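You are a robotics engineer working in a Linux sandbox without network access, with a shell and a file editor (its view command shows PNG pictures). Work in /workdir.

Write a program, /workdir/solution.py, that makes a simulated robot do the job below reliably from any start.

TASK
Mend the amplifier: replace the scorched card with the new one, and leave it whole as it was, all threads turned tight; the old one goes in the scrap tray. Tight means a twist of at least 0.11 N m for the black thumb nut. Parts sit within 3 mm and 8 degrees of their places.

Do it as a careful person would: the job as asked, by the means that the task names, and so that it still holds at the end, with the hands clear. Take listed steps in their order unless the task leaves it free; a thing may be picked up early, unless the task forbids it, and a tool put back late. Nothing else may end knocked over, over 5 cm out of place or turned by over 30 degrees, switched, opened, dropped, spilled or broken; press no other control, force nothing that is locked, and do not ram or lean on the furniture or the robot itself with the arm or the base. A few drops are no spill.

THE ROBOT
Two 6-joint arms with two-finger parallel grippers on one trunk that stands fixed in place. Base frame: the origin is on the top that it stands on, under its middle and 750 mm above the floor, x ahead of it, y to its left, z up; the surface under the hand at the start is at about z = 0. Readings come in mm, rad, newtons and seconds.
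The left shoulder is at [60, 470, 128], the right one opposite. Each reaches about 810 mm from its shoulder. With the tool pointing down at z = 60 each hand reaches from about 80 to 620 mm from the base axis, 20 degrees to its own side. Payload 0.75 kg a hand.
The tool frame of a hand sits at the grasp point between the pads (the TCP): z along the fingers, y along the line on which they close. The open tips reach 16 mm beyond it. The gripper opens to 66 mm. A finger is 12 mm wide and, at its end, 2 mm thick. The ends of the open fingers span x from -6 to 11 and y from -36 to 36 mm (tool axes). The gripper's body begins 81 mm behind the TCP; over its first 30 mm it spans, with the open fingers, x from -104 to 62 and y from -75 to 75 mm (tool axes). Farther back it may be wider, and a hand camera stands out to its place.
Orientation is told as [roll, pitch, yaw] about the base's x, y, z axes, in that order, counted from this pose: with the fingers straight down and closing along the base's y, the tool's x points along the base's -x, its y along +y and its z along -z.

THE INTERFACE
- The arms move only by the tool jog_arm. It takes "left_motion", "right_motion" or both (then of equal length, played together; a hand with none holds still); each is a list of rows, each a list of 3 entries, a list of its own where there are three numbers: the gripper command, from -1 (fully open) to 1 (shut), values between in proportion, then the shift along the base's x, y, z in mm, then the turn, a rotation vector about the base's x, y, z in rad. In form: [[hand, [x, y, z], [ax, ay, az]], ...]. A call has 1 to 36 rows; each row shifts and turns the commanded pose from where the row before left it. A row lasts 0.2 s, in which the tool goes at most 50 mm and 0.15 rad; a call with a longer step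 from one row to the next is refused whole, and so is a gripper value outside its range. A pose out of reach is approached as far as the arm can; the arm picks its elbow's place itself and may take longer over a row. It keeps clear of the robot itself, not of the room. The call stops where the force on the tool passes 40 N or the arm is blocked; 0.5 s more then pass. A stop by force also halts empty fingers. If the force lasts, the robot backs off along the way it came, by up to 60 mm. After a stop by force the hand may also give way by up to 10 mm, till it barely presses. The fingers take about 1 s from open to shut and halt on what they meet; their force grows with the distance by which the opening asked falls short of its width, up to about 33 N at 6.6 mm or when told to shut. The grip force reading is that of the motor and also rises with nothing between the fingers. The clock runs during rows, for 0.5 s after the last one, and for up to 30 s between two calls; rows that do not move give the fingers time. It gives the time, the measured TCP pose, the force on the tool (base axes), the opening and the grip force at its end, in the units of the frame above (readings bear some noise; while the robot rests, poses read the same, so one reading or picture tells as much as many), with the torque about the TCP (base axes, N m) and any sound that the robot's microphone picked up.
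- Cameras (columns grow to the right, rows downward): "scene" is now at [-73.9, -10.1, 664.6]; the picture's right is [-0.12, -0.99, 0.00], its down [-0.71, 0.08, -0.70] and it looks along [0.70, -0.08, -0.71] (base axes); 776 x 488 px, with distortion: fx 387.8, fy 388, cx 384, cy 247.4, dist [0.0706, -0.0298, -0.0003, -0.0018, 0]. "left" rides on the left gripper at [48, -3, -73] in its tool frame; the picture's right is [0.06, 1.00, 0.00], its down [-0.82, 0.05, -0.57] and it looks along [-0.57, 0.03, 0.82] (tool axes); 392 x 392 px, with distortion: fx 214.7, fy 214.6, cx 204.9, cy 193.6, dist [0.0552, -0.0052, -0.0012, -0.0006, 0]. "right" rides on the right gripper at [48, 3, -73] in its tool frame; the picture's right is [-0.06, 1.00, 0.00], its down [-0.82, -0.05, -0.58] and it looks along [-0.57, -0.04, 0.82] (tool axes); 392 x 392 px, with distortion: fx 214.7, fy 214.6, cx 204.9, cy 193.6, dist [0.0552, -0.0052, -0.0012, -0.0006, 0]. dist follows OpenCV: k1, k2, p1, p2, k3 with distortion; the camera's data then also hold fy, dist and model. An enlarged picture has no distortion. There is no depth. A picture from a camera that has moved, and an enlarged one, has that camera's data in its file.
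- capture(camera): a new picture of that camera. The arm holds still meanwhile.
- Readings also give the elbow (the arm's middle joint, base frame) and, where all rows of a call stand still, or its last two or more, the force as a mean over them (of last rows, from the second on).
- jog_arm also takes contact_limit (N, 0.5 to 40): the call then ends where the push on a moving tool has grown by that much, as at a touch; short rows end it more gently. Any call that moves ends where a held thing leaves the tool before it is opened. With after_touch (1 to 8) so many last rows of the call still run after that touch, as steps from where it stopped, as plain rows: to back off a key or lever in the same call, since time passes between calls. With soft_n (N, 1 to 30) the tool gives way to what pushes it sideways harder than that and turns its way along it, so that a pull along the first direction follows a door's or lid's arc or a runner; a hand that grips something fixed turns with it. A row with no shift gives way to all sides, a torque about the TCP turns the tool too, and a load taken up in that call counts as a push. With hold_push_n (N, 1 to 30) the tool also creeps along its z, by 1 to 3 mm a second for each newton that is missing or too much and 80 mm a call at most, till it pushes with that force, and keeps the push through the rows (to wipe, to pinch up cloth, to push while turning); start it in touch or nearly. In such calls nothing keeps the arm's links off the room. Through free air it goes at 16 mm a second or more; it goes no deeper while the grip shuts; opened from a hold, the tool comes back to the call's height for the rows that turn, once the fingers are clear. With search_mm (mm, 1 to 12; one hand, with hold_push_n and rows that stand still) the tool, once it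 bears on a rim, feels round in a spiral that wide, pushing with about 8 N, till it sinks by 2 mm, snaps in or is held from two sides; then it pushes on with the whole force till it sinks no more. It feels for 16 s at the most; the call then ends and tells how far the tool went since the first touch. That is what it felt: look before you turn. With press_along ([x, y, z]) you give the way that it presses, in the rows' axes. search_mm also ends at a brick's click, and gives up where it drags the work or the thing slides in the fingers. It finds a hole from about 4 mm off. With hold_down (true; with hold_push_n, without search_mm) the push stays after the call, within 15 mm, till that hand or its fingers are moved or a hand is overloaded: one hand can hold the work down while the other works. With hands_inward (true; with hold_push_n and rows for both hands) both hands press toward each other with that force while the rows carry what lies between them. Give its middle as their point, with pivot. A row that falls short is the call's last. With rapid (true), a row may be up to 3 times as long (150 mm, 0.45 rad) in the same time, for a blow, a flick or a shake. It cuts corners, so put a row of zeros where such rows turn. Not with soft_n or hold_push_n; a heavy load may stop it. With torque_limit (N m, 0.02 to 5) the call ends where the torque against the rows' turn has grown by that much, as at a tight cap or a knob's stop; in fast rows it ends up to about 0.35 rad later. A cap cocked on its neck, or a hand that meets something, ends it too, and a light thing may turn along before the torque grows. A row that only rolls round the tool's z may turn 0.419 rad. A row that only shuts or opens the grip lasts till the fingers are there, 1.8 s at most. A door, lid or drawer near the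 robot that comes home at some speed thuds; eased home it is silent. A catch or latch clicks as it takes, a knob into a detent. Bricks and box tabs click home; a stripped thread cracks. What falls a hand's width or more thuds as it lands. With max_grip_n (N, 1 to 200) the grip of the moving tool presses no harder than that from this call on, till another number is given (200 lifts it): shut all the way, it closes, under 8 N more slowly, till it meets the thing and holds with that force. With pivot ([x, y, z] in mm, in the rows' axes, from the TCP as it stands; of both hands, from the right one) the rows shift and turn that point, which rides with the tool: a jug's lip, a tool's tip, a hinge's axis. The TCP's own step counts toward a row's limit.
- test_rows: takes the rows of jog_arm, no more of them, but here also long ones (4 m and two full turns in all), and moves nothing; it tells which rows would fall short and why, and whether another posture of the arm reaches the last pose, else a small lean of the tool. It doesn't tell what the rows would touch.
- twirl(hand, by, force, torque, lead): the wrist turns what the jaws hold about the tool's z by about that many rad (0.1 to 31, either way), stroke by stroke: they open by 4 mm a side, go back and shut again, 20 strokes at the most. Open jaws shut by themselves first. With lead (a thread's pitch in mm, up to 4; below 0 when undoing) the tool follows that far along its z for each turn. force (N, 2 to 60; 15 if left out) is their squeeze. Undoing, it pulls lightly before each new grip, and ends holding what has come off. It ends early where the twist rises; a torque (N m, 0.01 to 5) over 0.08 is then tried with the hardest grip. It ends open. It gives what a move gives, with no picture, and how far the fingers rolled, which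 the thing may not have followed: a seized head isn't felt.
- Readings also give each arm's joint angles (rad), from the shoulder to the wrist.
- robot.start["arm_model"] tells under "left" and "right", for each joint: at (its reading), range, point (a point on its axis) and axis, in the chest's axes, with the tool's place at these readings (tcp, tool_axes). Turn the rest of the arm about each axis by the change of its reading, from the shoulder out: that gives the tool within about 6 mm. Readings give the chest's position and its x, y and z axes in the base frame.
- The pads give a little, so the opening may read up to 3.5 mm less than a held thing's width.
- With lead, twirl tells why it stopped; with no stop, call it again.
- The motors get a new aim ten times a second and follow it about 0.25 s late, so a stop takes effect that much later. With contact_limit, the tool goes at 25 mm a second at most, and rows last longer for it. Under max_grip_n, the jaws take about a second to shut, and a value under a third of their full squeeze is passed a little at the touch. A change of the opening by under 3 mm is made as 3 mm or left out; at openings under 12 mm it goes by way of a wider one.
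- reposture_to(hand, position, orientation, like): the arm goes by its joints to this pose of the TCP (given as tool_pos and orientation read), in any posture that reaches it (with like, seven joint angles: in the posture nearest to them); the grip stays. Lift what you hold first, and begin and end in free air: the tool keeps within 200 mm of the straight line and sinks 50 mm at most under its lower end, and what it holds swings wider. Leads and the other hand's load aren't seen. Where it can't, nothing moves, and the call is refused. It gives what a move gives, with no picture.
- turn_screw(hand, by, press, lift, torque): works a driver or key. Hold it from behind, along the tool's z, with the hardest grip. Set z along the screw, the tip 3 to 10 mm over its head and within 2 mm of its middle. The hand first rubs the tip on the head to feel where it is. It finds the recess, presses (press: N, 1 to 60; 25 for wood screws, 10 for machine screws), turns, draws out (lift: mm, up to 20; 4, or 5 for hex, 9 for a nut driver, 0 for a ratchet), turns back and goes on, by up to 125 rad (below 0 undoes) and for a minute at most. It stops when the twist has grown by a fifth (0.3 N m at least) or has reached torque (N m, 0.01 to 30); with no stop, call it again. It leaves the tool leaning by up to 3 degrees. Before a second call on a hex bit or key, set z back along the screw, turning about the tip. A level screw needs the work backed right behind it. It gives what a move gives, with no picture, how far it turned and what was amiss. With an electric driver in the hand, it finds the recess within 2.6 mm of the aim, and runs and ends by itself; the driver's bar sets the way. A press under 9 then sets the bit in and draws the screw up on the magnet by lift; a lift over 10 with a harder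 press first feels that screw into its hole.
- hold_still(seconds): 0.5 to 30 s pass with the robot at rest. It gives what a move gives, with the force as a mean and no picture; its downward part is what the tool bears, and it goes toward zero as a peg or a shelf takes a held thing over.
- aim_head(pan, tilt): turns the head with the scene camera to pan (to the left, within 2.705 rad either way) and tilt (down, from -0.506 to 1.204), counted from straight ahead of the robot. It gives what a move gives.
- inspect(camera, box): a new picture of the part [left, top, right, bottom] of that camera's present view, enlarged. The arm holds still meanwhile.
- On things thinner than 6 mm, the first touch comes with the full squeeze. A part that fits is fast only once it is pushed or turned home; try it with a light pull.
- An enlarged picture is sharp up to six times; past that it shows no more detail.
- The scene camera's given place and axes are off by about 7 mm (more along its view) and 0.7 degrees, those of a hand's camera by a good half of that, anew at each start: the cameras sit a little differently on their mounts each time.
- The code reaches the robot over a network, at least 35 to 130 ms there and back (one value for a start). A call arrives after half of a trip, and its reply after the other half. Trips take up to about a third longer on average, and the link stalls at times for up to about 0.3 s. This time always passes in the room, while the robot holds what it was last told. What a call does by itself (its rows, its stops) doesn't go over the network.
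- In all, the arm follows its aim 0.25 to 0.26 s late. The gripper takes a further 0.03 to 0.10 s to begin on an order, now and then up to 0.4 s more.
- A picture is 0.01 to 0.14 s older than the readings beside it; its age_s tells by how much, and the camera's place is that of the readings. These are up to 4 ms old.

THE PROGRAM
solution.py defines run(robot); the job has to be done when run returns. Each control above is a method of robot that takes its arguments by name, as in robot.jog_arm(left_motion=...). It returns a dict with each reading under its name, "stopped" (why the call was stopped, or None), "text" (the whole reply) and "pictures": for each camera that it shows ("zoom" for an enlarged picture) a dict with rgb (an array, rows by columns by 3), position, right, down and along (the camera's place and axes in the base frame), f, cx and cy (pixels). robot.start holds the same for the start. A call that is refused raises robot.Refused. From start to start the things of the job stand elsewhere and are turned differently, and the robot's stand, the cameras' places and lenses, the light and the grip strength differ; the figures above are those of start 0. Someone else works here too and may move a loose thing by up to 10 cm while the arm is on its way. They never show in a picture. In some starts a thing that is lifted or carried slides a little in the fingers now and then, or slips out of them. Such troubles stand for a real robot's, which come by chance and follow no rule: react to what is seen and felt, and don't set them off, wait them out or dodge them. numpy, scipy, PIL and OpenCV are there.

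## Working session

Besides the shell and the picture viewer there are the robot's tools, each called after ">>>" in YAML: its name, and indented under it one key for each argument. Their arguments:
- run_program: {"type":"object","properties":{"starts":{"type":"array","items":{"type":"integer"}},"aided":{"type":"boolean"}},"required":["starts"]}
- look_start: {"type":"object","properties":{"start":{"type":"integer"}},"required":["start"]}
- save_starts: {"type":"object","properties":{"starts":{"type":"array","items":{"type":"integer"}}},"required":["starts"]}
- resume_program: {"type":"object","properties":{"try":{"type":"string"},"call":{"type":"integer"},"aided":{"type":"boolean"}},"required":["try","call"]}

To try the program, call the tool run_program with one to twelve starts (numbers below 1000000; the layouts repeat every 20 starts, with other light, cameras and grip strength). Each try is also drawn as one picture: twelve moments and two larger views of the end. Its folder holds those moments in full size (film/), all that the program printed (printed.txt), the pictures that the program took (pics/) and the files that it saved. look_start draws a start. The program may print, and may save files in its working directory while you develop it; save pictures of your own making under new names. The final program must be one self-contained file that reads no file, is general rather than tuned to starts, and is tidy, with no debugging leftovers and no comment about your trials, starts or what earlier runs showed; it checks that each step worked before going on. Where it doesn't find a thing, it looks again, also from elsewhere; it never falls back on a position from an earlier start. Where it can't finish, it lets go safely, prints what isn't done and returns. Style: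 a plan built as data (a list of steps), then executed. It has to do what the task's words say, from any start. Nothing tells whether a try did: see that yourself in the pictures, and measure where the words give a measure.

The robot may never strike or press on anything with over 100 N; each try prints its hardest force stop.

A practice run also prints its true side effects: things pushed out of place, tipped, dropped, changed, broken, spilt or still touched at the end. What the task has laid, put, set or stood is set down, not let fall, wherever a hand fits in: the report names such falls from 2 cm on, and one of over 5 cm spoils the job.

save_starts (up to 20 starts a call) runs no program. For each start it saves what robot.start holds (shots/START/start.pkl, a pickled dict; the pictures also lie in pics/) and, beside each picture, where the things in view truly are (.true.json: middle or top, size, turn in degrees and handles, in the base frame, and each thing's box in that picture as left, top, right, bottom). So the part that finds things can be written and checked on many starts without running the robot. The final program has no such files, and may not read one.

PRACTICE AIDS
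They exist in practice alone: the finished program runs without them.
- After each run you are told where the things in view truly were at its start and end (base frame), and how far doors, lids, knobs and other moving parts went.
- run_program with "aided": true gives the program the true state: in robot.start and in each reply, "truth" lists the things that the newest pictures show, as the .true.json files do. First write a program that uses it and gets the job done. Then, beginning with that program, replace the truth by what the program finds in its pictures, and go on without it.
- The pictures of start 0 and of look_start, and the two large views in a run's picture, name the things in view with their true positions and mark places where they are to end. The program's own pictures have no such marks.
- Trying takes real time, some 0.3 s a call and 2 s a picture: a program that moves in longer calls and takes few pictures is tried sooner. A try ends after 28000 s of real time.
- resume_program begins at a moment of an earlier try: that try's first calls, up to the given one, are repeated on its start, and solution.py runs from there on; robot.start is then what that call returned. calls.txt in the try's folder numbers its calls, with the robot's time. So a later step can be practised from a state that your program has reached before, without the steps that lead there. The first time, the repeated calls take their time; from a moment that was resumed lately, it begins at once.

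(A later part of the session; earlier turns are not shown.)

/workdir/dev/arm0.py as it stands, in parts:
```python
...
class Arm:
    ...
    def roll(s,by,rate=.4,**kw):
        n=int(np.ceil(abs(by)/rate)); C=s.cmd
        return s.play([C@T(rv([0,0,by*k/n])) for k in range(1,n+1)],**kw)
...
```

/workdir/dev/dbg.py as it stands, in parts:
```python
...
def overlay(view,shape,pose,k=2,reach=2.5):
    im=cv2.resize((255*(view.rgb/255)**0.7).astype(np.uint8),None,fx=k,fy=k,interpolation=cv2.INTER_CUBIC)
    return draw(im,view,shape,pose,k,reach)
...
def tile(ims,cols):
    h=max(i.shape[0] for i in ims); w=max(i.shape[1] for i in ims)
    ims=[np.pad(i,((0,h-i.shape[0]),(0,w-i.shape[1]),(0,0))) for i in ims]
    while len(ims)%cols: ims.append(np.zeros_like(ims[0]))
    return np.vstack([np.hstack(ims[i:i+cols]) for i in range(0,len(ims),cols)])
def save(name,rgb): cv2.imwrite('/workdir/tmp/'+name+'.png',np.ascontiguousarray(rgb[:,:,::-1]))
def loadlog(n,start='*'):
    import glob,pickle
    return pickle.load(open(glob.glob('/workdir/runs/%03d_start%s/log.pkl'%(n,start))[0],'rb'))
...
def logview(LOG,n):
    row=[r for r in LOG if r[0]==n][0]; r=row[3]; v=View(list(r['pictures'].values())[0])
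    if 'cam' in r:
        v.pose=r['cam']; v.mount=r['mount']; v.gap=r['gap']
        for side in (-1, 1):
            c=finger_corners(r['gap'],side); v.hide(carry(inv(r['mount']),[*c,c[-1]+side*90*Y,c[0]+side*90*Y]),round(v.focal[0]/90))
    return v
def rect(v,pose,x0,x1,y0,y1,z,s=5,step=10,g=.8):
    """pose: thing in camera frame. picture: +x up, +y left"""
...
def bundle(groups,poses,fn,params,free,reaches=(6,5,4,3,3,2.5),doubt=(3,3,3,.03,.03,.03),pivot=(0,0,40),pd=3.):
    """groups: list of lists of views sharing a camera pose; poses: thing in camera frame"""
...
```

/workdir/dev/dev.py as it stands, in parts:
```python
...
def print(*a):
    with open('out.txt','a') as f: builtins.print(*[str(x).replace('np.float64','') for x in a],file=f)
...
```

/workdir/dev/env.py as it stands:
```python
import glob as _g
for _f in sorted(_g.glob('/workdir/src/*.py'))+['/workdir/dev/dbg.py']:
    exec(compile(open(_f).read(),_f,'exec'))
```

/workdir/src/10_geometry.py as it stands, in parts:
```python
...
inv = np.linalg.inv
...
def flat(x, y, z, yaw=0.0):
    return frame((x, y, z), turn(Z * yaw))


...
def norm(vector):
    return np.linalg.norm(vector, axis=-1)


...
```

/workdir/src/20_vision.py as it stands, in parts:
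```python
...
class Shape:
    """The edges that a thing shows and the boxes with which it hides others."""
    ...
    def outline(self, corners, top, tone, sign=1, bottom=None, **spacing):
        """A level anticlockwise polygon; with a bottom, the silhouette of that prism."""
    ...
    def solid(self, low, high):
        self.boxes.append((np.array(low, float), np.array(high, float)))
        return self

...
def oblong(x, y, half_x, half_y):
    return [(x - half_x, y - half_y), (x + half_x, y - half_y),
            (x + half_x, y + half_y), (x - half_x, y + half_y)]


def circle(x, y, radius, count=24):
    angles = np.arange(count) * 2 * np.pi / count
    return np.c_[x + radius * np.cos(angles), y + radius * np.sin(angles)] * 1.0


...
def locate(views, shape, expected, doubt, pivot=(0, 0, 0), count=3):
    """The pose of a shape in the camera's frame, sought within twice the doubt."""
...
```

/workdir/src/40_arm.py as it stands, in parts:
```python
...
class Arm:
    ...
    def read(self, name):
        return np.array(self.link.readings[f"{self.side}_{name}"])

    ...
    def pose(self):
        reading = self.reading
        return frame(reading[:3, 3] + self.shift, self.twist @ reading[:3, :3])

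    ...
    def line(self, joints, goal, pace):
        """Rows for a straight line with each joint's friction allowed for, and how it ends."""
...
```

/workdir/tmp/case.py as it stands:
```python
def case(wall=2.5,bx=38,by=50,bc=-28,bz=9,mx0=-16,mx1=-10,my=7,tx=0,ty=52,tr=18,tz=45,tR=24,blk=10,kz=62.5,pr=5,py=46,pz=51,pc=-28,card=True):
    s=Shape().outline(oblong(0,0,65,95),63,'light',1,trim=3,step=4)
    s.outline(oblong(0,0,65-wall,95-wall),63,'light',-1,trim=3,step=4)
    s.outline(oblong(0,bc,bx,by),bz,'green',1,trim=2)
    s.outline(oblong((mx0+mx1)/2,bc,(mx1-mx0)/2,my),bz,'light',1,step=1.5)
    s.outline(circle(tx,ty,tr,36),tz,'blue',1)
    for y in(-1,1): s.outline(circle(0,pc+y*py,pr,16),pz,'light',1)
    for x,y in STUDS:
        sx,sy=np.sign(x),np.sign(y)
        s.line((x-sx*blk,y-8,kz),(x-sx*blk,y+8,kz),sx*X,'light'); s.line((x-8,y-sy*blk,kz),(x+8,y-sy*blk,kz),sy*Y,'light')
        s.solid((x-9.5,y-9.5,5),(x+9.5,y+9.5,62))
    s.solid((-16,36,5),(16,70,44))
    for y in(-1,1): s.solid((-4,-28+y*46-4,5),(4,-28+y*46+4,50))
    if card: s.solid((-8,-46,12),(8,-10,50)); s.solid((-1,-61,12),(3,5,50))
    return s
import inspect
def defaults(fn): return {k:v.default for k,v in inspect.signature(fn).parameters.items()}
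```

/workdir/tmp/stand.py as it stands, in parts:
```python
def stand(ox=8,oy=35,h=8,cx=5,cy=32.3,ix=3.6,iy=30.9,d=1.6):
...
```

```bash
cd /workdir && cat runs/013_start5/out.txt | head -80; cat runs/013_start5/calls.txt | head -40; python3 - <<'E'
import pickle,json
s=pickle.load(open('/workdir/shots/0/start.pkl','rb'))
print(s.keys())
print(json.dumps(s['arm_model'])[:3000])
E
```

```text
== checkpoint cal call 7 t 6.5 real 13
9 fix 141 0.75 [290.5 101.4 111.7] [ 1.3  1.5 -1.3] [ 1.2 -0.5 -3.3]
axis test -1.5 [289.7  99.8 112.1]
11 fix 95 0.74 [290.9 101.1 110.6] [ 1.2  1.3 -1.5] [ 1.4 -0.5 -3.8]
axis test -2.9 [289.3 100.5 110.2]
13 fix 111 0.78 [290.9 101.8 108.1] [ 1.6  1.3 -2.1] [ 1.1 -0.4 -3.7]
axis test 2.9 [289.6 100.9 109. ]
15 fix 98 0.82 [291.4 102.2 107.2] [ 1.8  1.3 -1.8] [ 1.5 -0.1 -2.8]
axis test 1.5 [289.5 101.2 108.8]
17 fix 121 0.85 [291.1 102.8 106.9] [ 1.6  1.6 -1.9] [ 1.3 -0.3 -3.7]
20 fix 129 0.7 [288.  100.  103.5] [ 1.2  1.5 -1.3] [ 1.2 -0.6 -3.4]
1.0029499472465797
22  t 27.0 [288.1 101.   84.6] q6 2.92 gap 36.0 0.0 F [ 0.4 -1.9  3.8] [ 0.07  0.08 -0.04] e [-6. 11.  5.  2. -3.  5.]
23 stroke 0 t 31.1 [288.5 101.1  84.9] q6 -2.92 gap 20.4 33.2 F [-1.5  0.5 -0.6] [-0.04 -0.19 -0.11] e [ -0.   1.  -0.   3.   1. -13.]
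25 stroke 1 t 38.8 [288.4 101.6  85.4] q6 -2.91 gap 20.4 33.2 F [ 5.1 -6.4  3.7] [ 0.28 -0.02 -0.11] e [  0.   1.  -1.   3.  -0. -18.]
26 stroke 2 t 46.4 [288.3 101.5  86.1] q6 -2.92 gap 20.4 33.3 F [ 0.   0.8 -0.8] [-0.07 -0.14 -0.16] e [-0.  2. -3.  3.  3. -9.]
27 stroke 3 t 54.0 [288.4 101.6  86.7] q6 -2.91 gap 20.4 33.3 F [-0.6  1.2  0.7] [-0.09 -0.22 -0.13] e [  0.   2.  -4.   2.   3. -14.]
28 stroke 4 t 61.5 [288.4 102.1  87.3] q6 -2.91 gap 20.7 33.0 F [ 1.  -2.2  1.7] [ 0.01 -0.24 -0.08] e [  1.   0.  -2.   1.  -2. -20.]
29 stroke 5 t 69.1 [288.3 101.6  88.2] q6 -2.91 gap 20.7 33.1 F [ 2.3 -3.1  1.3] [ 0.06 -0.26 -0.11] e [  0.   1.  -3.   2.   2. -16.]
30 stroke 6 t 76.7 [288.1 102.4  89.1] q6 -2.92 gap 20.7 33.3 F [0.3 2.  0.3] [-0.1  -0.06 -0.06] e [  2.   1.  -2.  -0.  -4. -12.]
31 [([340.0, 20.0, 76.0], -90.0, 0)] t 76.7 [288.1 102.4  89.1] q6 -2.92 gap 20.7 33.3 F [0.3 2.  0.3] [-0.1  -0.06 -0.06] e [  2.   1.  -2.  -0.  -4. -12.]
32 lifted t 78.1 [286.8 104.5  99.1] q6 -2.92 gap 20.7 32.6 F [ 0.4 -1.6 -5. ] [-0.1  -0.09  0.09] e [  0. -13. -10.  -1.  -1.   3.]
33 fix 73 0.83 [287.3 104.   98.4] [ 1.7  1.  -2. ] [ 1.2 -0.5 -3.2]
35 over t 82.4 [222.6  49.4  34.8] q6 -1.25 gap 20.7 33.0 F [ 0.3 -2.   3.2] [ 0.2  -0.01  0.04] e [ 0. 11.  6.  1. -4.  4.]
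36 down t 84.1 [222.3  50.4  22.5] q6 -1.24 gap 20.7 32.9 F [ 0.3 -2.5  5.9] [ 0.22 -0.03  0.03] e [ 0. 16.  3.  1. -3. -2.]
[([221.0, 51.0, 12.0], -28.0, 0), ([391.0, 101.0, 73.0], -90.0, 0), ([289.0, -61.0, 73.0], -90.0, 0), ([391.0, -61.0, 73.0], -90.0, 0)]
== checkpoint n0 call 40 t 87.4 real 226
42 fix 99 0.8 [395.2 102.2 112.3] [ 1.1  1.5 -2.2] [ 0.9 -0.8 -3.2]
44 fix 92 0.79 [392.  100.6 104.4] [ 1.1  1.4 -2. ] [ 1.1 -1.  -3.2]
0.7011691502334171
46  t 97.1 [390.3 102.3  84.9] q6 2.92 gap 35.7 0.2 F [ 1.5 -0.9  2.2] [ 0.15  0.02 -0.03] e [ 0. 11.  6.  4. -5.  5.]
47 stroke 0 t 101.2 [390.4 102.5  85.2] q6 -2.92 gap 20.7 32.9 F [ 4.7 -5.3  2.6] [ 0.07 -0.24 -0.14] e [ -0.   2.  -2.   2.   2. -15.]
49 stroke 1 t 108.9 [387.3 106.1  85.5] q6 -2.92 gap 20.4 32.7 F [-2.2  3.   2.4] [-0.14 -0.14 -0.12] e [  1.   3.  -6.  -1. -17. -11.]
50 stroke 2 t 116.6 [388.9 102.4  86.2] q6 -2.92 gap 20.4 33.7 F [-3.3  4.4 -0.2] [-0.03 -0.02 -0.09] e [ -2.   2.  -5.  -1.   1. -12.]
51 stroke 3 t 124.2 [388.8 103.   87.3] q6 -2.92 gap 20.4 32.3 F [ 4.1 -2.5  1.8] [-0.05  0.16 -0.08] e [ -0.   4.  -6.  -3.  -1. -12.]
52 stroke 4 t 131.4 [388.3 103.6  87.3] q6 -2.92 gap 20.4 32.9 F [ 1.3 -1.2 -0.1] [-0.11 -0.05 -0.09] e [-0.  4. -9. -2. -1. -9.]
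53 stroke 5 t 138.9 [388.7 103.   89.3] q6 -2.92 gap 20.4 32.8 F [-4.7  4.4  0.5] [-0.18 -0.05 -0.13] e [ -1.   4.  -4.  -1.  -3. -13.]
54 stroke 6 t 146.5 [389.6 101.9  91.1] q6 -2.92 gap 20.4 33.2 F [ 2.6 -1.7  1.4] [ 0.11  0.04 -0.11] e [ -1.   4.  -0.  -0.  -2. -10.]
55 [([339.0, 21.0, 76.0], -89.0, 0)] t 146.5 [389.6 101.9  91.1] q6 -2.92 gap 20.4 33.2 F [ 2.6 -1.7  1.4] [ 0.11  0.04 -0.11] e [ -1.   4.  -0.  -0.  -2. -10.]
56 lifted t 147.9 [388.  103.7 102. ] q6 -2.93 gap 20.4 33.0 F [-0.3 -0.4 -4.9] [-0.08 -0.1   0.  ] e [  0. -12.  -8.  -0.  -5.   4.]
57 fix 93 0.84 [390.4 101.5 102.2] [ 3.5 -0.8 -1.8] [ 1.  -0.7 -4.2]
59 over t 152.6 [220.2 109.8  32.7] q6 -1.2 gap 20.4 32.9 F [-0.1 -0.7  3.5] [ 0.12 -0.02  0.03] e [-5. 10.  6.  3. -5.  4.]
60 down t 154.0 [220.5 110.1  25.2] q6 -1.2 gap 20.4 33.0 F [ 0.  -0.9 15.2] [ 0.33  0.13 -0.13] e [ -8.  20.   8.  -0. -17.  -1.]
[([221.0, 51.0, 12.0], -28.0, 0), ([220.0, 113.0, 12.0], -42.0, 0), ([289.0, -61.0, 73.0], -89.0, 0), ([391.0, -59.0, 73.0], -89.0, 0)]
== checkpoint n1 call 65 t 159.9 real 424
67 fix 166 0.79 [288.  -55.4 110.8] [-2.5  4.8  0.1] [ 0.9 -0.   1.5]
axis test -1.5 [290.  -61.  109.4]
69 fix 126 0.88 [287.6 -56.5 108.6] [-2.4  4.5 -0.8] [1.5 0.2 1.3]
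axis test -2.9 [289.7 -60.9 108.4]
71 fix 88 0.77 [287.1 -56.7 107.1] [-2.6  4.2 -1.3] [ 1.6 -0.1  1.1]
axis test 2.9 [289.7 -61.9 108.2]
73 fix 105 0.81 [287.5 -57.1 107. ] [-2.2  4.8 -1.2] [0.6 0.2 2. ]
axis test 1.5 [289.3 -62.4 108.1]
75 fix 100 0.81 [286.9 -57.2 107.8] [-2.4  5.2 -0.3] [0.6 0.1 1.3]
78 fix 142 0.77 [288.  -61.7 103.9] [-2.7  4.8 -0.3] [ 1.1 -0.1  1.5]
1.4410938997317808
80  t 178.8 [288.9 -61.   85.5] q6 2.91 gap 36.0 0.0 F [0.9 1.7 3.8] [-0.16 -0.06 -0.04] e [-1. 11.  7.  1. -4. -6.]
81 stroke 0 t 183.1 [288.5 -61.1  85.8] q6 -2.93 gap 20.4 32.8 F [1.8 2.3 0.5] [-0.08  0.11 -0.14] e [ -0.   0.   0.  -1.  -2. -10.]
83 stroke 1 t 191.2 [288.6 -61.2  86.5] q6 -2.92 gap 20.4 32.9 F [ 0.7  1.  -0.1] [ 0.22  0.08 -0.15] e [ -0.   2.  -2.  -0.   1. -17.]
84 stroke 2 t 198.7 [288.3 -61.5  87.3] q6 -2.92 gap 20.4 33.1 F [-1.4 -0.5  0. ] [-0.05  0.12 -0.14] e [ -1.   2.  -2.   2.  -2. -17.]
85 stroke 3 t 206.3 [288.1 -61.7  88.2] q6 -2.92 gap 20.4 32.7 F [0.3 2.  1. ] [ 0.09  0.03 -0.14] e [ -1.   2.  -1.   1.  -4. -13.]
86 stroke 4 t 214.3 [287.9 -61.9  88.8] q6 -2.92 gap 20.7 33.0 F [3.  5.4 2.4] [ 0.01  0.1  -0.14] e [ -2.   1.  -1.   3.  -5. -16.]
87 stroke 5 t 222.3 [288.1 -61.6  90. ] q6 -2.92 gap 20.7 33.2 F [0.4 3.2 1.8] [ 0.09  0.01 -0.14] e [ -1.   2.  -0.   1.  -5. -13.]
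88 stroke 6 t 229.8 [288.8 -61.1  90.6] q6 -2.92 gap 20.7 32.7 F [ 1.3  3.4 -0.5] [-0.07  0.11 -0.13] e [ -1.   2.  -1.   2.  -1. -18.]
89 [([339.0, 21.0, 76.0], -89.0, 0)] t 229.8 [288.8 -61.1  90.6] q6 -2.92 gap 20.7 32.7 F [ 1.3  3.4 -0.5] [-0.07  0.11 -0.13] e [ -1.   2.  -1.   2.  -1. -18.]
90 lifted t 231.3 [287.7 -63.2 101. ] q6 -2.92 gap 20.7 32.6 F [-0.2  0.6 -4.9] [0.14 0.01 0.08] e [  0. -11. -12.  -0.   1.   1.]
91 fix 63 0.85 [288.1 -63.5 100.3] [-2.3  4.5 -1. ] [1.3 0.  1.7]
93 over t 236.5 [219.8  -8.6  34.8] q6 1.26 gap 20.7 33.3 F [1.2 2.7 4.7] [-0.09  0.1   0.02] e [-5. 11.  7.  1. -5.  0.]
94 down t 238.1 [220.9  -8.9  24.3] q6 1.26 gap 20.7 32.7 F [-1.2 -2.8  6.8] [-0.1  -0.08 -0.01] e [ -8.  15.  11.   0. -12.   1.]
[([221.0, 51.0, 12.0], -28.0, 0), ([220.0, 112.0, 12.0], -42.0, 0), ([221.0, -8.0, 12.0], -150.0, 0), ([391.0, -59.0, 73.0], -89.0, 0)]
== checkpoint n2 call 98 t 241.3 real 653
100 fix 91 0.85 [394.6 -65.  114.1] [-2.2  1.9 -1.5] [ 1.1 -0.7  1.7]
102 fix 85 0.79 [390.9 -59.8 104.9] [-1.6  2.2 -1.2] [ 1.1 -0.6  1.6]
0.1278497539349071
104  t 249.6 [390.6 -62.   84.7] q6 2.91 gap 35.7 0.0 F [1.1 3.1 3.1] [-0.12  0.08 -0.13] e [-1. 12.  3. -2. -2. -4.]
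105 stroke 0 t 253.6 [387.3 -63.9  85. ] q6 -2.92 gap 20.4 32.4 F [1.7 2.9 4.2] [-0.2   0.15 -0.15] e [ -3.  -1.   2.   2. -20. -14.]
107 stroke 1 t 260.8 [389.9 -61.9  85.3] q6 -2.92 gap 20.4 32.7 F [5.  7.  2.8] [-0.29 -0.02 -0.1 ] e [ -2.  -2.   4.   3.  -6. -14.]
108 stroke 2 t 268.8 [390.1 -61.9  85.8] q6 -2.92 gap 20.4 33.0 F [7.5 9.  2.9] [-0.28  0.   -0.13] e [ -1.  -3.   3.   1.  -5. -13.]
109 stroke 3 t 276.8 [388.5 -63.   86.2] q6 -2.92 gap 20.7 33.0 F [1.9 1.4 1.5] [-0.11 -0.28 -0.11] e [ -4.  -2.   0.   5. -11. -16.]
110 stroke 4 t 284.8 [389.  -62.7  86.7] q6 -2.92 gap 20.4 33.6 F [-3.4 -2.5  0.2] [ 0.01 -0.08 -0.12] e [ -2.  -0.  -3.   2.  -4. -14.]
1 1.7 s reposture_to
2 3.1 s jog_arm
3 3.1 s inspect
4 5.1 s reposture_to
5 6.5 s jog_arm
6 6.5 s inspect
7 6.7 s capture
8 9.3 s jog_arm
9 9.3 s capture
10 11.0 s jog_arm
11 11.0 s capture
12 12.9 s jog_arm
13 12.9 s capture
14 16.9 s jog_arm
15 16.9 s capture
16 18.8 s jog_arm
17 18.8 s capture
18 21.0 s jog_arm
19 22.2 s jog_arm
20 22.2 s capture
21 25.6 s jog_arm
22 27.0 s jog_arm
23 31.1 s jog_arm
24 31.2 s inspect
25 38.8 s jog_arm
26 46.4 s jog_arm
27 54.0 s jog_arm
28 61.5 s jog_arm
29 69.1 s jog_arm
30 76.7 s jog_arm
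31 76.7 s inspect
32 78.1 s jog_arm
33 78.2 s capture
34 82.4 s jog_arm
35 82.5 s inspect
36 84.1 s jog_arm
37 85.4 s jog_arm
38 86.6 s jog_arm
39 86.6 s capture
40 87.4 s jog_arm
dict_keys(['stopped', 'text', 'time_s', 'left_tool_pos', 'left_orientation', 'left_force', 'left_moment', 'left_finger_gap', 'left_grip_force', 'left_joint angles', 'left_elbow', 'right_tool_pos', 'right_orientation', 'right_force', 'right_moment', 'right_finger_gap', 'right_grip_force', 'right_joint angles', 'right_elbow', 'chest position', 'chest axes', 'head pan, tilt', 'pictures', 'arm_model'])
{"left": {"at": [0.89204, 0.21834, 0.00017, 1.27845, -0.00052, 1.66731, 0.88645], "range": [[-3.05433, 3.05433], [-1.81514, 1.22173], [0.0, 0.0], [0.03491, 3.10669], [-3.05433, 3.05433], [-1.8326, 2.19911], [-3.05433, 3.05433]], "point": [[60.0, 470.0, -48.0], [60.0, 470.0, 0.0], [60.0, 470.0, 0.0], [137.3, 374.2, 280.0], [262.5, 218.9, 294.8], [325.1, 141.3, 302.2], [323.7, 143.2, 197.5]], "axis": [[0.0, 0.0, -1.0], [0.7783, 0.6279, 0.0], [0.0, 0.0, 0.0], [0.7783, 0.6279, 0.0], [-0.6262, 0.7762, -0.074], [0.7783, 0.6279, 0.0005], [0.0137, -0.0178, 0.9997]], "slides": [false, false, false, false, false, false, false], "tcp": [322.5, 144.9, 102.5], "tool_axes": [[-0.9999, 0.0047, 0.013], [0.0049, 0.9998, 0.0177], [-0.0129, 0.0178, -0.9998]]}, "right": {"at": [0.89937, 0.25011, 0.0, 1.23168, 0.00209, 1.6804, 0.89029], "range": [[-3.05433, 3.05433], [-1.81514, 1.22173], [0.0, 0.0], [0.03491, 3.10669], [-3.05433, 3.05433], [-1.8326, 2.19911], [-3.05433, 3.05433]], "point": [[60.0, -470.0, -48.0], [60.0, -470.0, 0.0], [60.0, -470.0, 0.0], [142.1, -366.7, 276.0], [266.0, -210.7, 293.7], [328.0, -132.7, 302.6], [326.5, -134.3, 197.9]], "axis": [[0.0, 0.0, 1.0], [-0.7829, 0.6221, 0.0], [0.0, 0.0, 0.0], [-0.7829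, 0.6221, 0.0], [0.6196, 0.7799, 0.0888], [-0.7831, 0.6219, 0.0021], [-0.0145, -0.0149, -0.9998]], "slides": [false, false, false, false, false, false, false], "tcp": [325.2, -135.7, 102.9], "tool_axes": [[-0.9999, -0.0084, 0.0138], [-0.0086, 0.9999, -0.0148], [-0.0137, -0.0149, -0.9998]]}}
```

```bash
cd /workdir
cat > tmp/v1.py <<'E'
exec(open('/workdir/dev/env.py').read())
st,LOG=loadlog(15,5)
ns=[r[0] for r in LOG if r[1] in('capture','inspect')]
print(ns)
ims=[]
for n in ns[2:14]:
    v=logview(LOG,n); ims.append(cv2.resize(v.rgb.astype(np.uint8),(392,392),interpolation=cv2.INTER_AREA)); print(n,v.rgb.shape)
save('a',tile(ims,4))
E
python3 tmp/v1.py
```

```text
[4, 6, 8, 9, 11, 12, 14, 15, 17, 18, 20, 21, 23, 24, 26, 27, 29, 30, 32, 33, 36]
8 (392, 392, 3)
9 (392, 392, 3)
11 (392, 392, 3)
12 (392, 392, 3)
14 (392, 392, 3)
15 (392, 392, 3)
17 (392, 392, 3)
18 (392, 392, 3)
20 (392, 392, 3)
21 (392, 392, 3)
23 (392, 392, 3)
24 (392, 392, 3)
```

View /workdir/tmp/a.png

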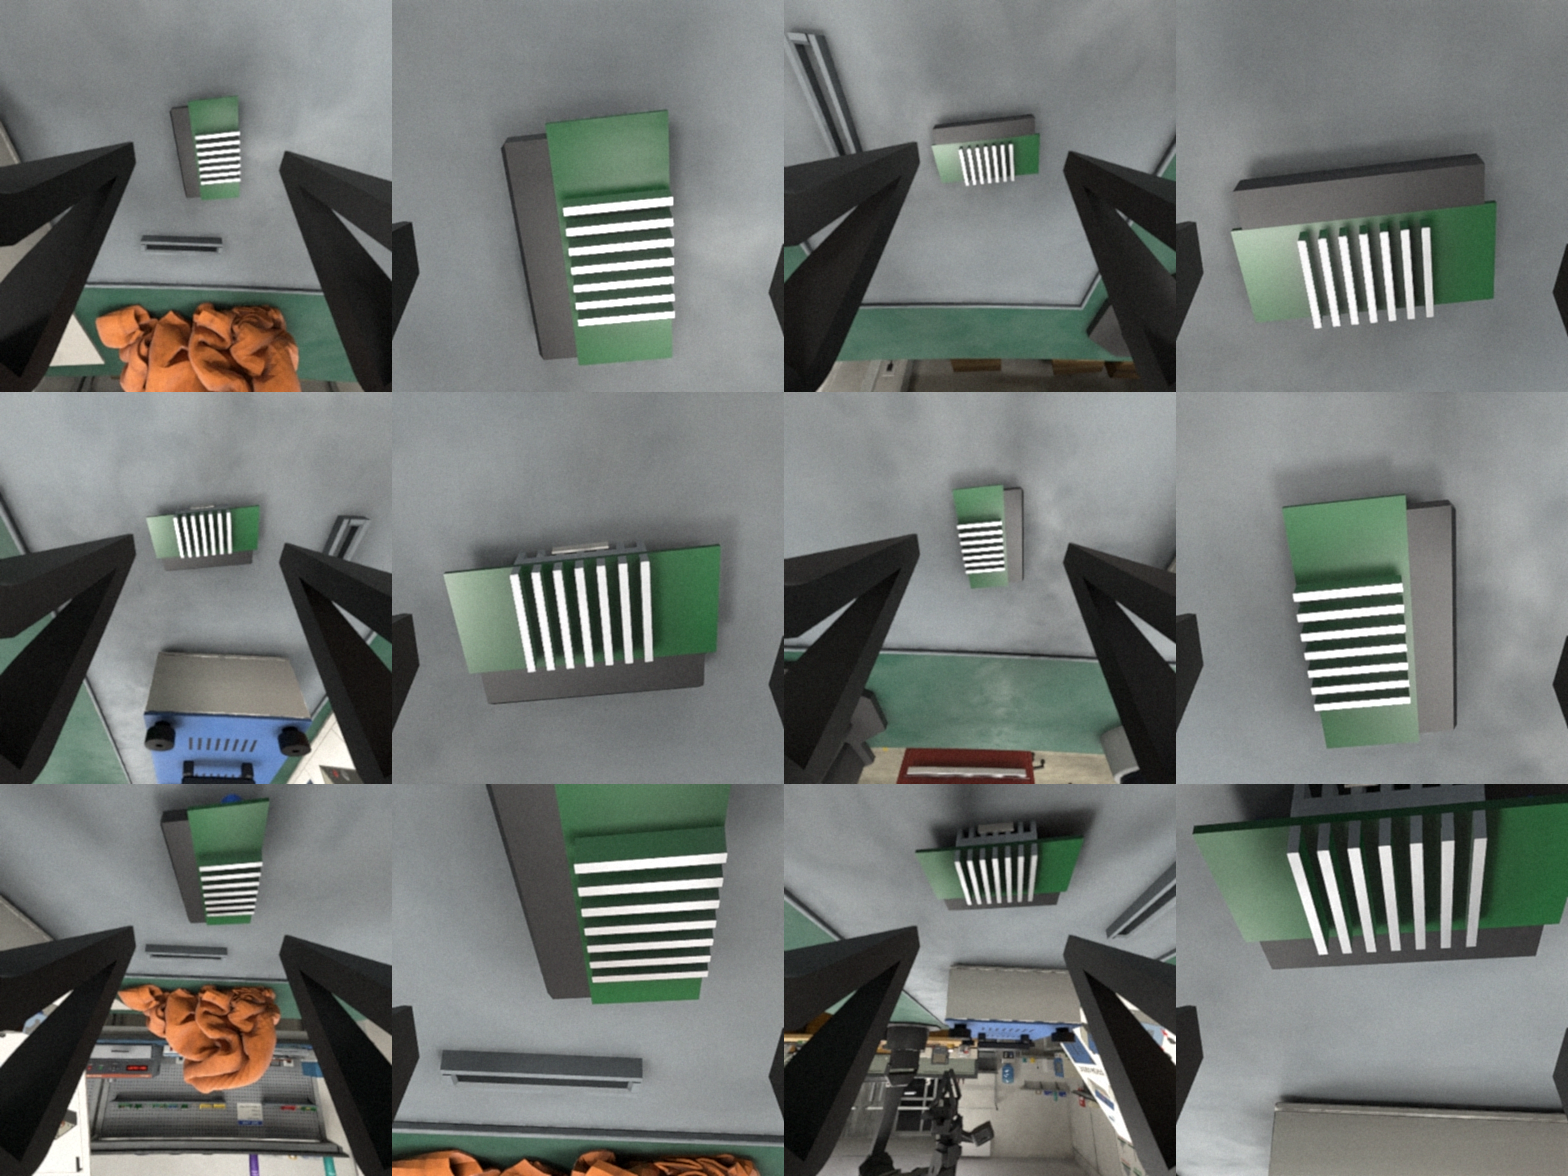

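```bash
cd /workdir && cat > tmp/v2.py <<'E'
exec(open('/workdir/dev/env.py').read())
st,LOG=loadlog(14,5)
ns=[r[0] for r in LOG if r[1] in('capture','inspect')]
print(ns)
ims=[]
for n in [152,153,157,165,169,172,177,179,182,186,187,191,195,199,203,205]:
    try: v=logview(LOG,n)
    except Exception as e: print(n,e); continue
    ims.append(cv2.resize(v.rgb.astype(np.uint8),(392,392),interpolation=cv2.INTER_AREA))
save('a',tile(ims,4))
E
python3 tmp/v2.py
```

```text
[152, 153, 156, 157, 160, 161, 164, 165, 169, 172, 174, 178, 179, 181, 182, 186, 187, 190, 191, 194, 195, 198, 199, 203, 205, 216]
177 list index out of range
```

View /workdir/tmp/a.png

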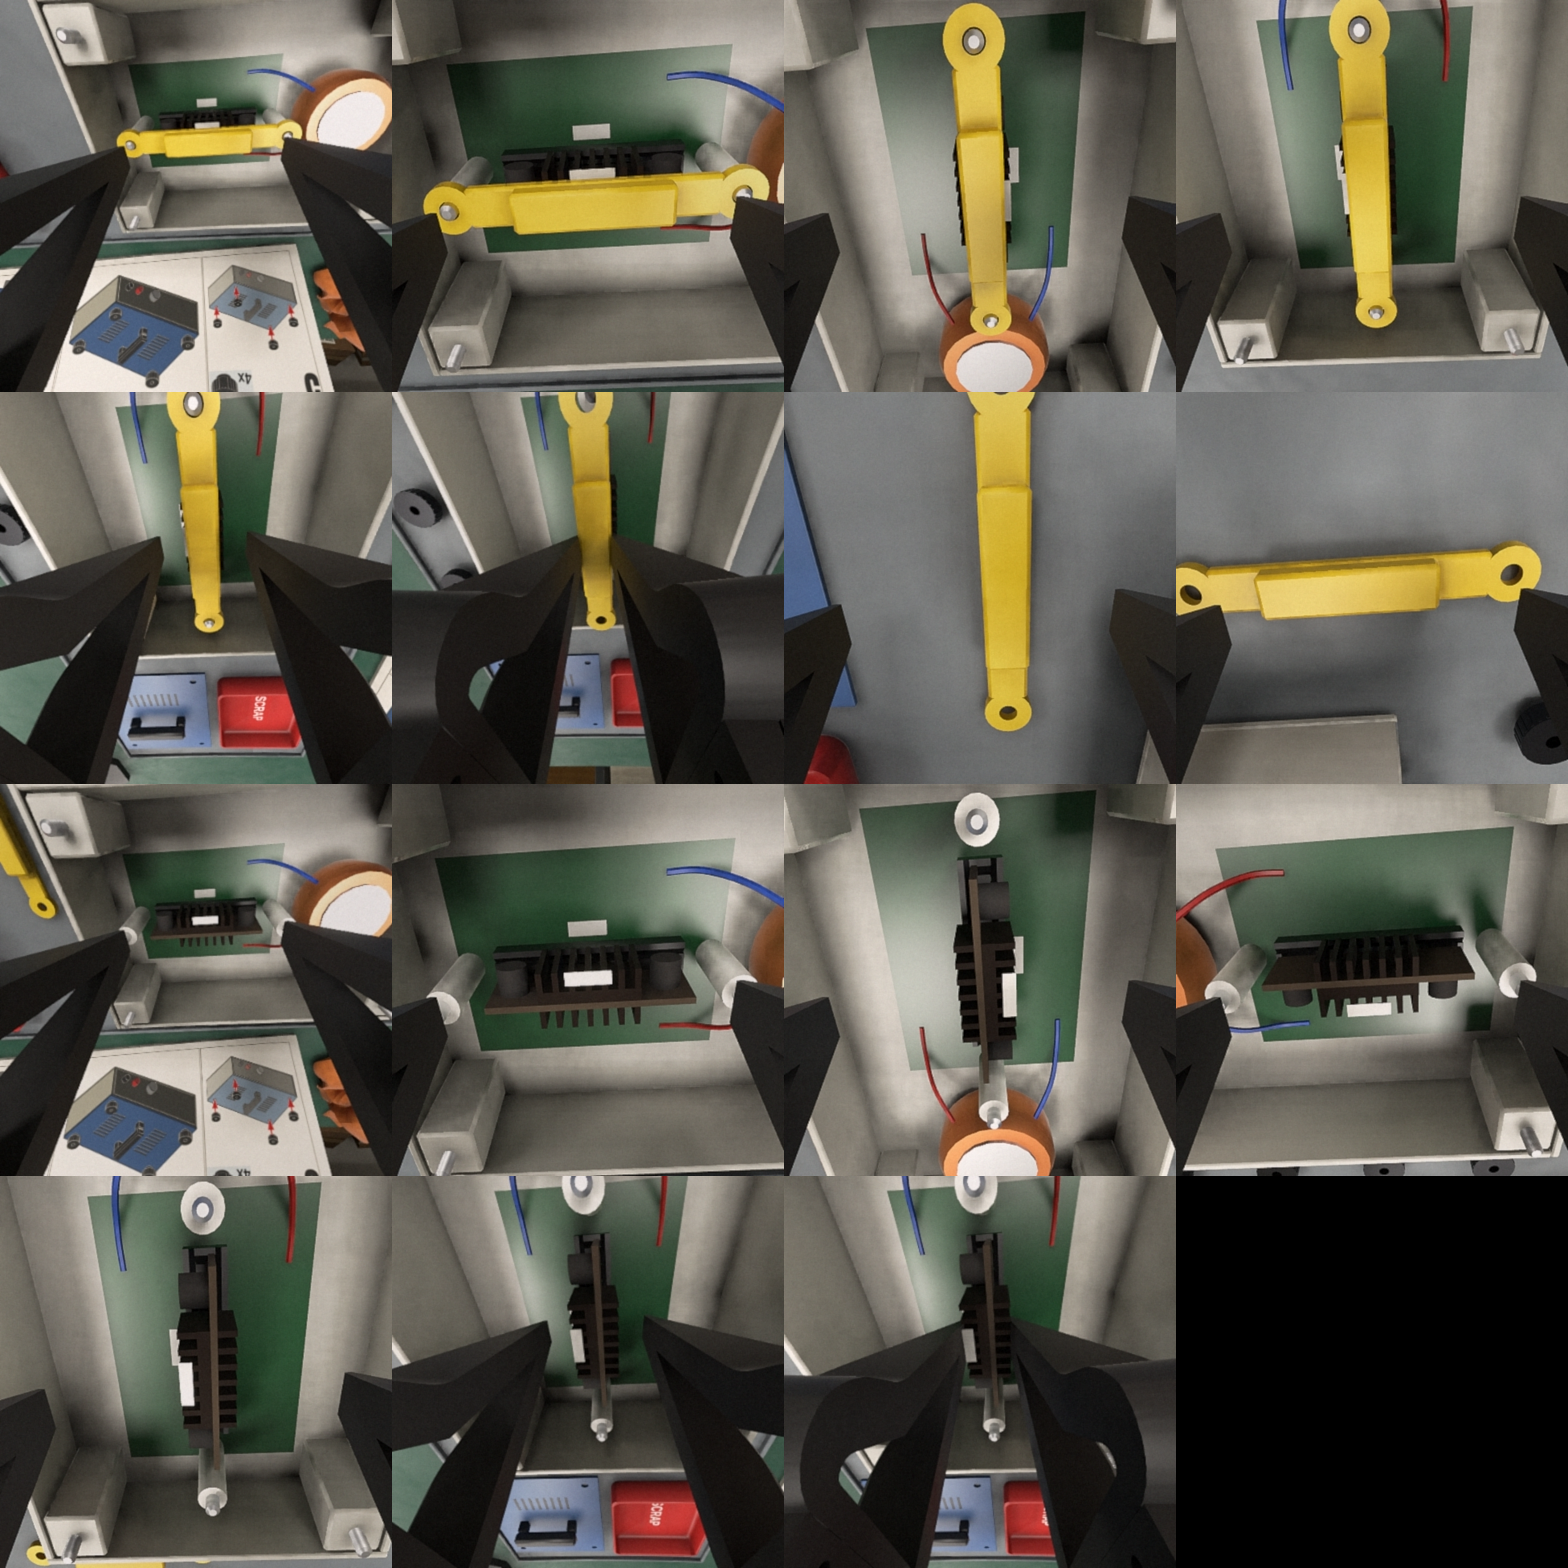

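```bash
cd /workdir && cat > tmp/bar.py <<'E'
def bar(w=6,R=8,r=3.2,h=5,H=12,m=25,c=46):
    s=Shape()
    s.outline(oblong(0,0,w,m),H,'yellow',trim=1.5) if 0 else None
    for k in(-1,1):
        out=k*X
        s.line((k*w,-m,H),(k*w,m,H),-out,'yellow',-out,2)
        s.line((k*w,-38,0),(k*w,38,0),-out,'yellow',out,2)
        for e in(-1,1): s.line((k*w,e*(m+2),h),(k*w,e*39,h),-out,'yellow',-out,2)
        pts=circle(0,k*c,R,24)
        for a,b in zip(pts,np.roll(pts,-1,0)):
            if abs(a[1]+b[1])/2>41.5:
                o=np.array([b[1]-a[1],a[0]-b[0],0])/norm(b-a)
                s.line((*a,h),(*b,h),-o,'yellow',-o); s.line((*a,0),(*b,0),-o,'yellow',o)
        s.outline(circle(0,k*c,r,12),h,'yellow',-1)
    s.solid((-w+.3,-m,0),(w-.3,m,H-.3))
    return s
E
cat > tmp/v3.py <<'E'
exec(open('/workdir/dev/env.py').read()); exec(open('/workdir/tmp/bar.py').read()); exec(open('/workdir/tmp/case.py').read())
st,LOG=loadlog(14,5)
groups=[];poses=[]
for ns,T in [((152,153),flat(338,-8,51)),((156,157),flat(338,-8,51)),((160,161),flat(338,-8,51)),((164,165),flat(338,-8,51)),((178,179),flat(285,-124,5,np.pi/2)),((181,182),flat(285,-124,5,np.pi/2))]:
    vs=[logview(LOG,n) for n in ns]
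    f=locate(vs,bar(),inv(vs[0].pose)@T,(5,5,3,.03,.03,.05),(0,0,6)); print(ns,round(f.matched),round(f.share,2),(vs[0].pose@f.pose)[:3,3])
    groups.append(vs); poses.append(f.pose)
p,poses=bundle(groups,poses,bar,defaults(bar),['w','R','r','h','H','c'],pivot=(0,0,6))
ims=[overlay(g[1],bar(**p),q) for g,q in zip(groups,poses)]
save('a',tile(ims,3)[::1,::1])
im=rect(groups[5][1],poses[5],-15,15,-60,60,12,s=10); im2=rect(groups[4][1],poses[4],-15,15,-60,60,12,s=10); save('b',np.vstack([im,im2,rect(groups[1][1],poses[1],-15,15,-60,60,p['h'],s=10)]))
E
python3 tmp/v3.py
```

```text
(152, 153) 156 0.73 [340.04  -8.32  50.81]
(156, 157) 137 0.54 [339.97 -11.07  58.23]
(160, 161) 164 0.7 [340.63  -8.29  51.  ]
(164, 165) 145 0.58 [340.63  -7.39  57.19]
(178, 179) 150 0.7 [ 284.07 -125.14   11.32]
(181, 182) 180 0.81 [ 287.15 -125.43    5.14]
share 0.76 w=6.29(0.06)  R=7.81(0.08)  r=2.97(0.04)  h=3.78(0.18)  H=10.31(0.29)  c=45.68(0.42)
```

View /workdir/tmp/b.png

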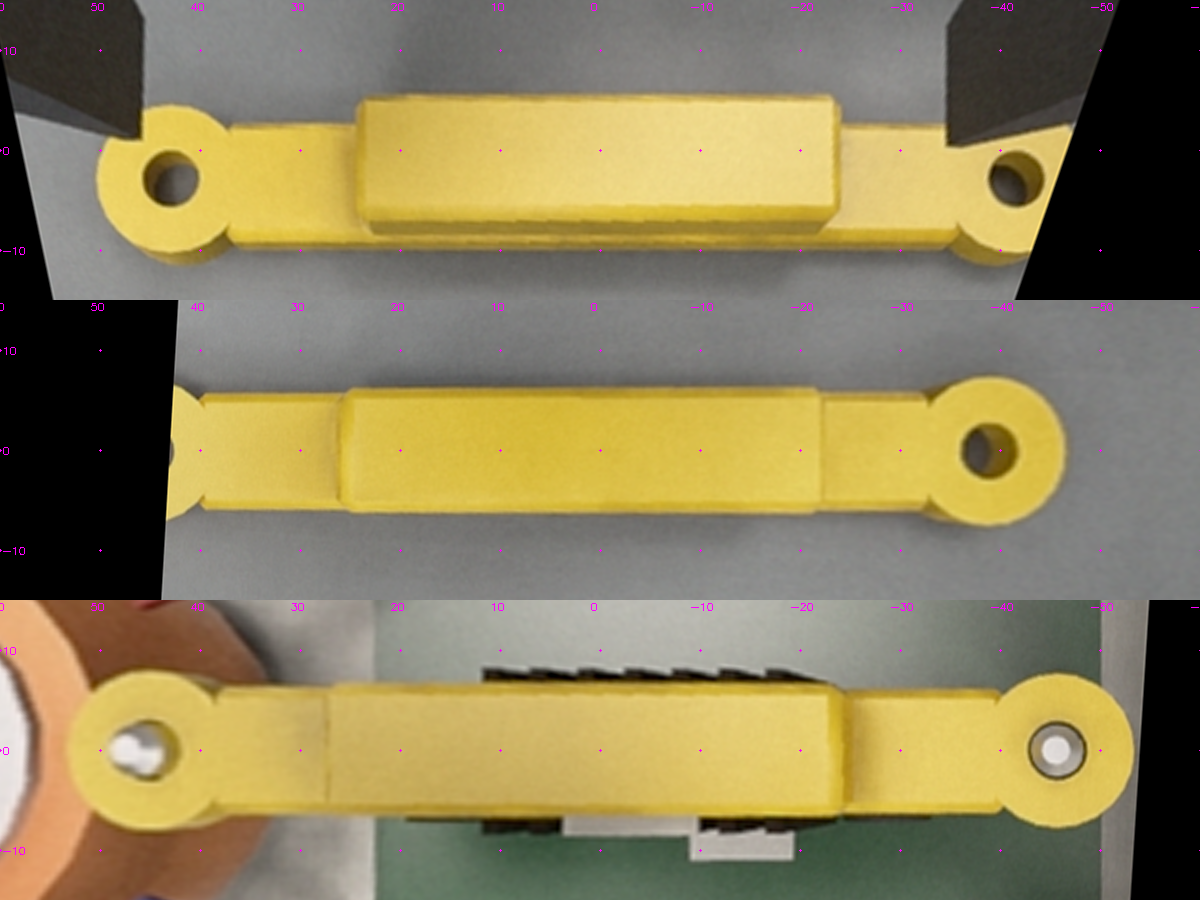

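```bash
cd /workdir && sed -i 's/def bar(w=6,R=8,r=3.2,h=5,H=12,m=25,c=46)/def bar(w=6.1,R=8,r=3,h=4,H=11.5,m=24,c=46)/' tmp/bar.py && sed -i "s/\['w','R','r','h','H','c'\]/['w','R','r','h','H']/" tmp/v3.py && python3 tmp/v3.py
```

```text
(152, 153) 148 0.7 [339.92  -8.19  51.61]
(156, 157) 154 0.62 [340.03  -9.1   56.62]
(160, 161) 156 0.66 [340.74  -8.12  51.91]
(164, 165) 164 0.66 [340.54  -7.49  56.54]
(178, 179) 164 0.75 [ 284.74 -125.12   10.56]
(181, 182) 179 0.78 [ 287.27 -125.56    6.12]
share 0.77 w=6.35(0.03)  R=7.88(0.04)  r=2.99(0.03)  h=3.73(0.18)  H=10.44(0.30)
```

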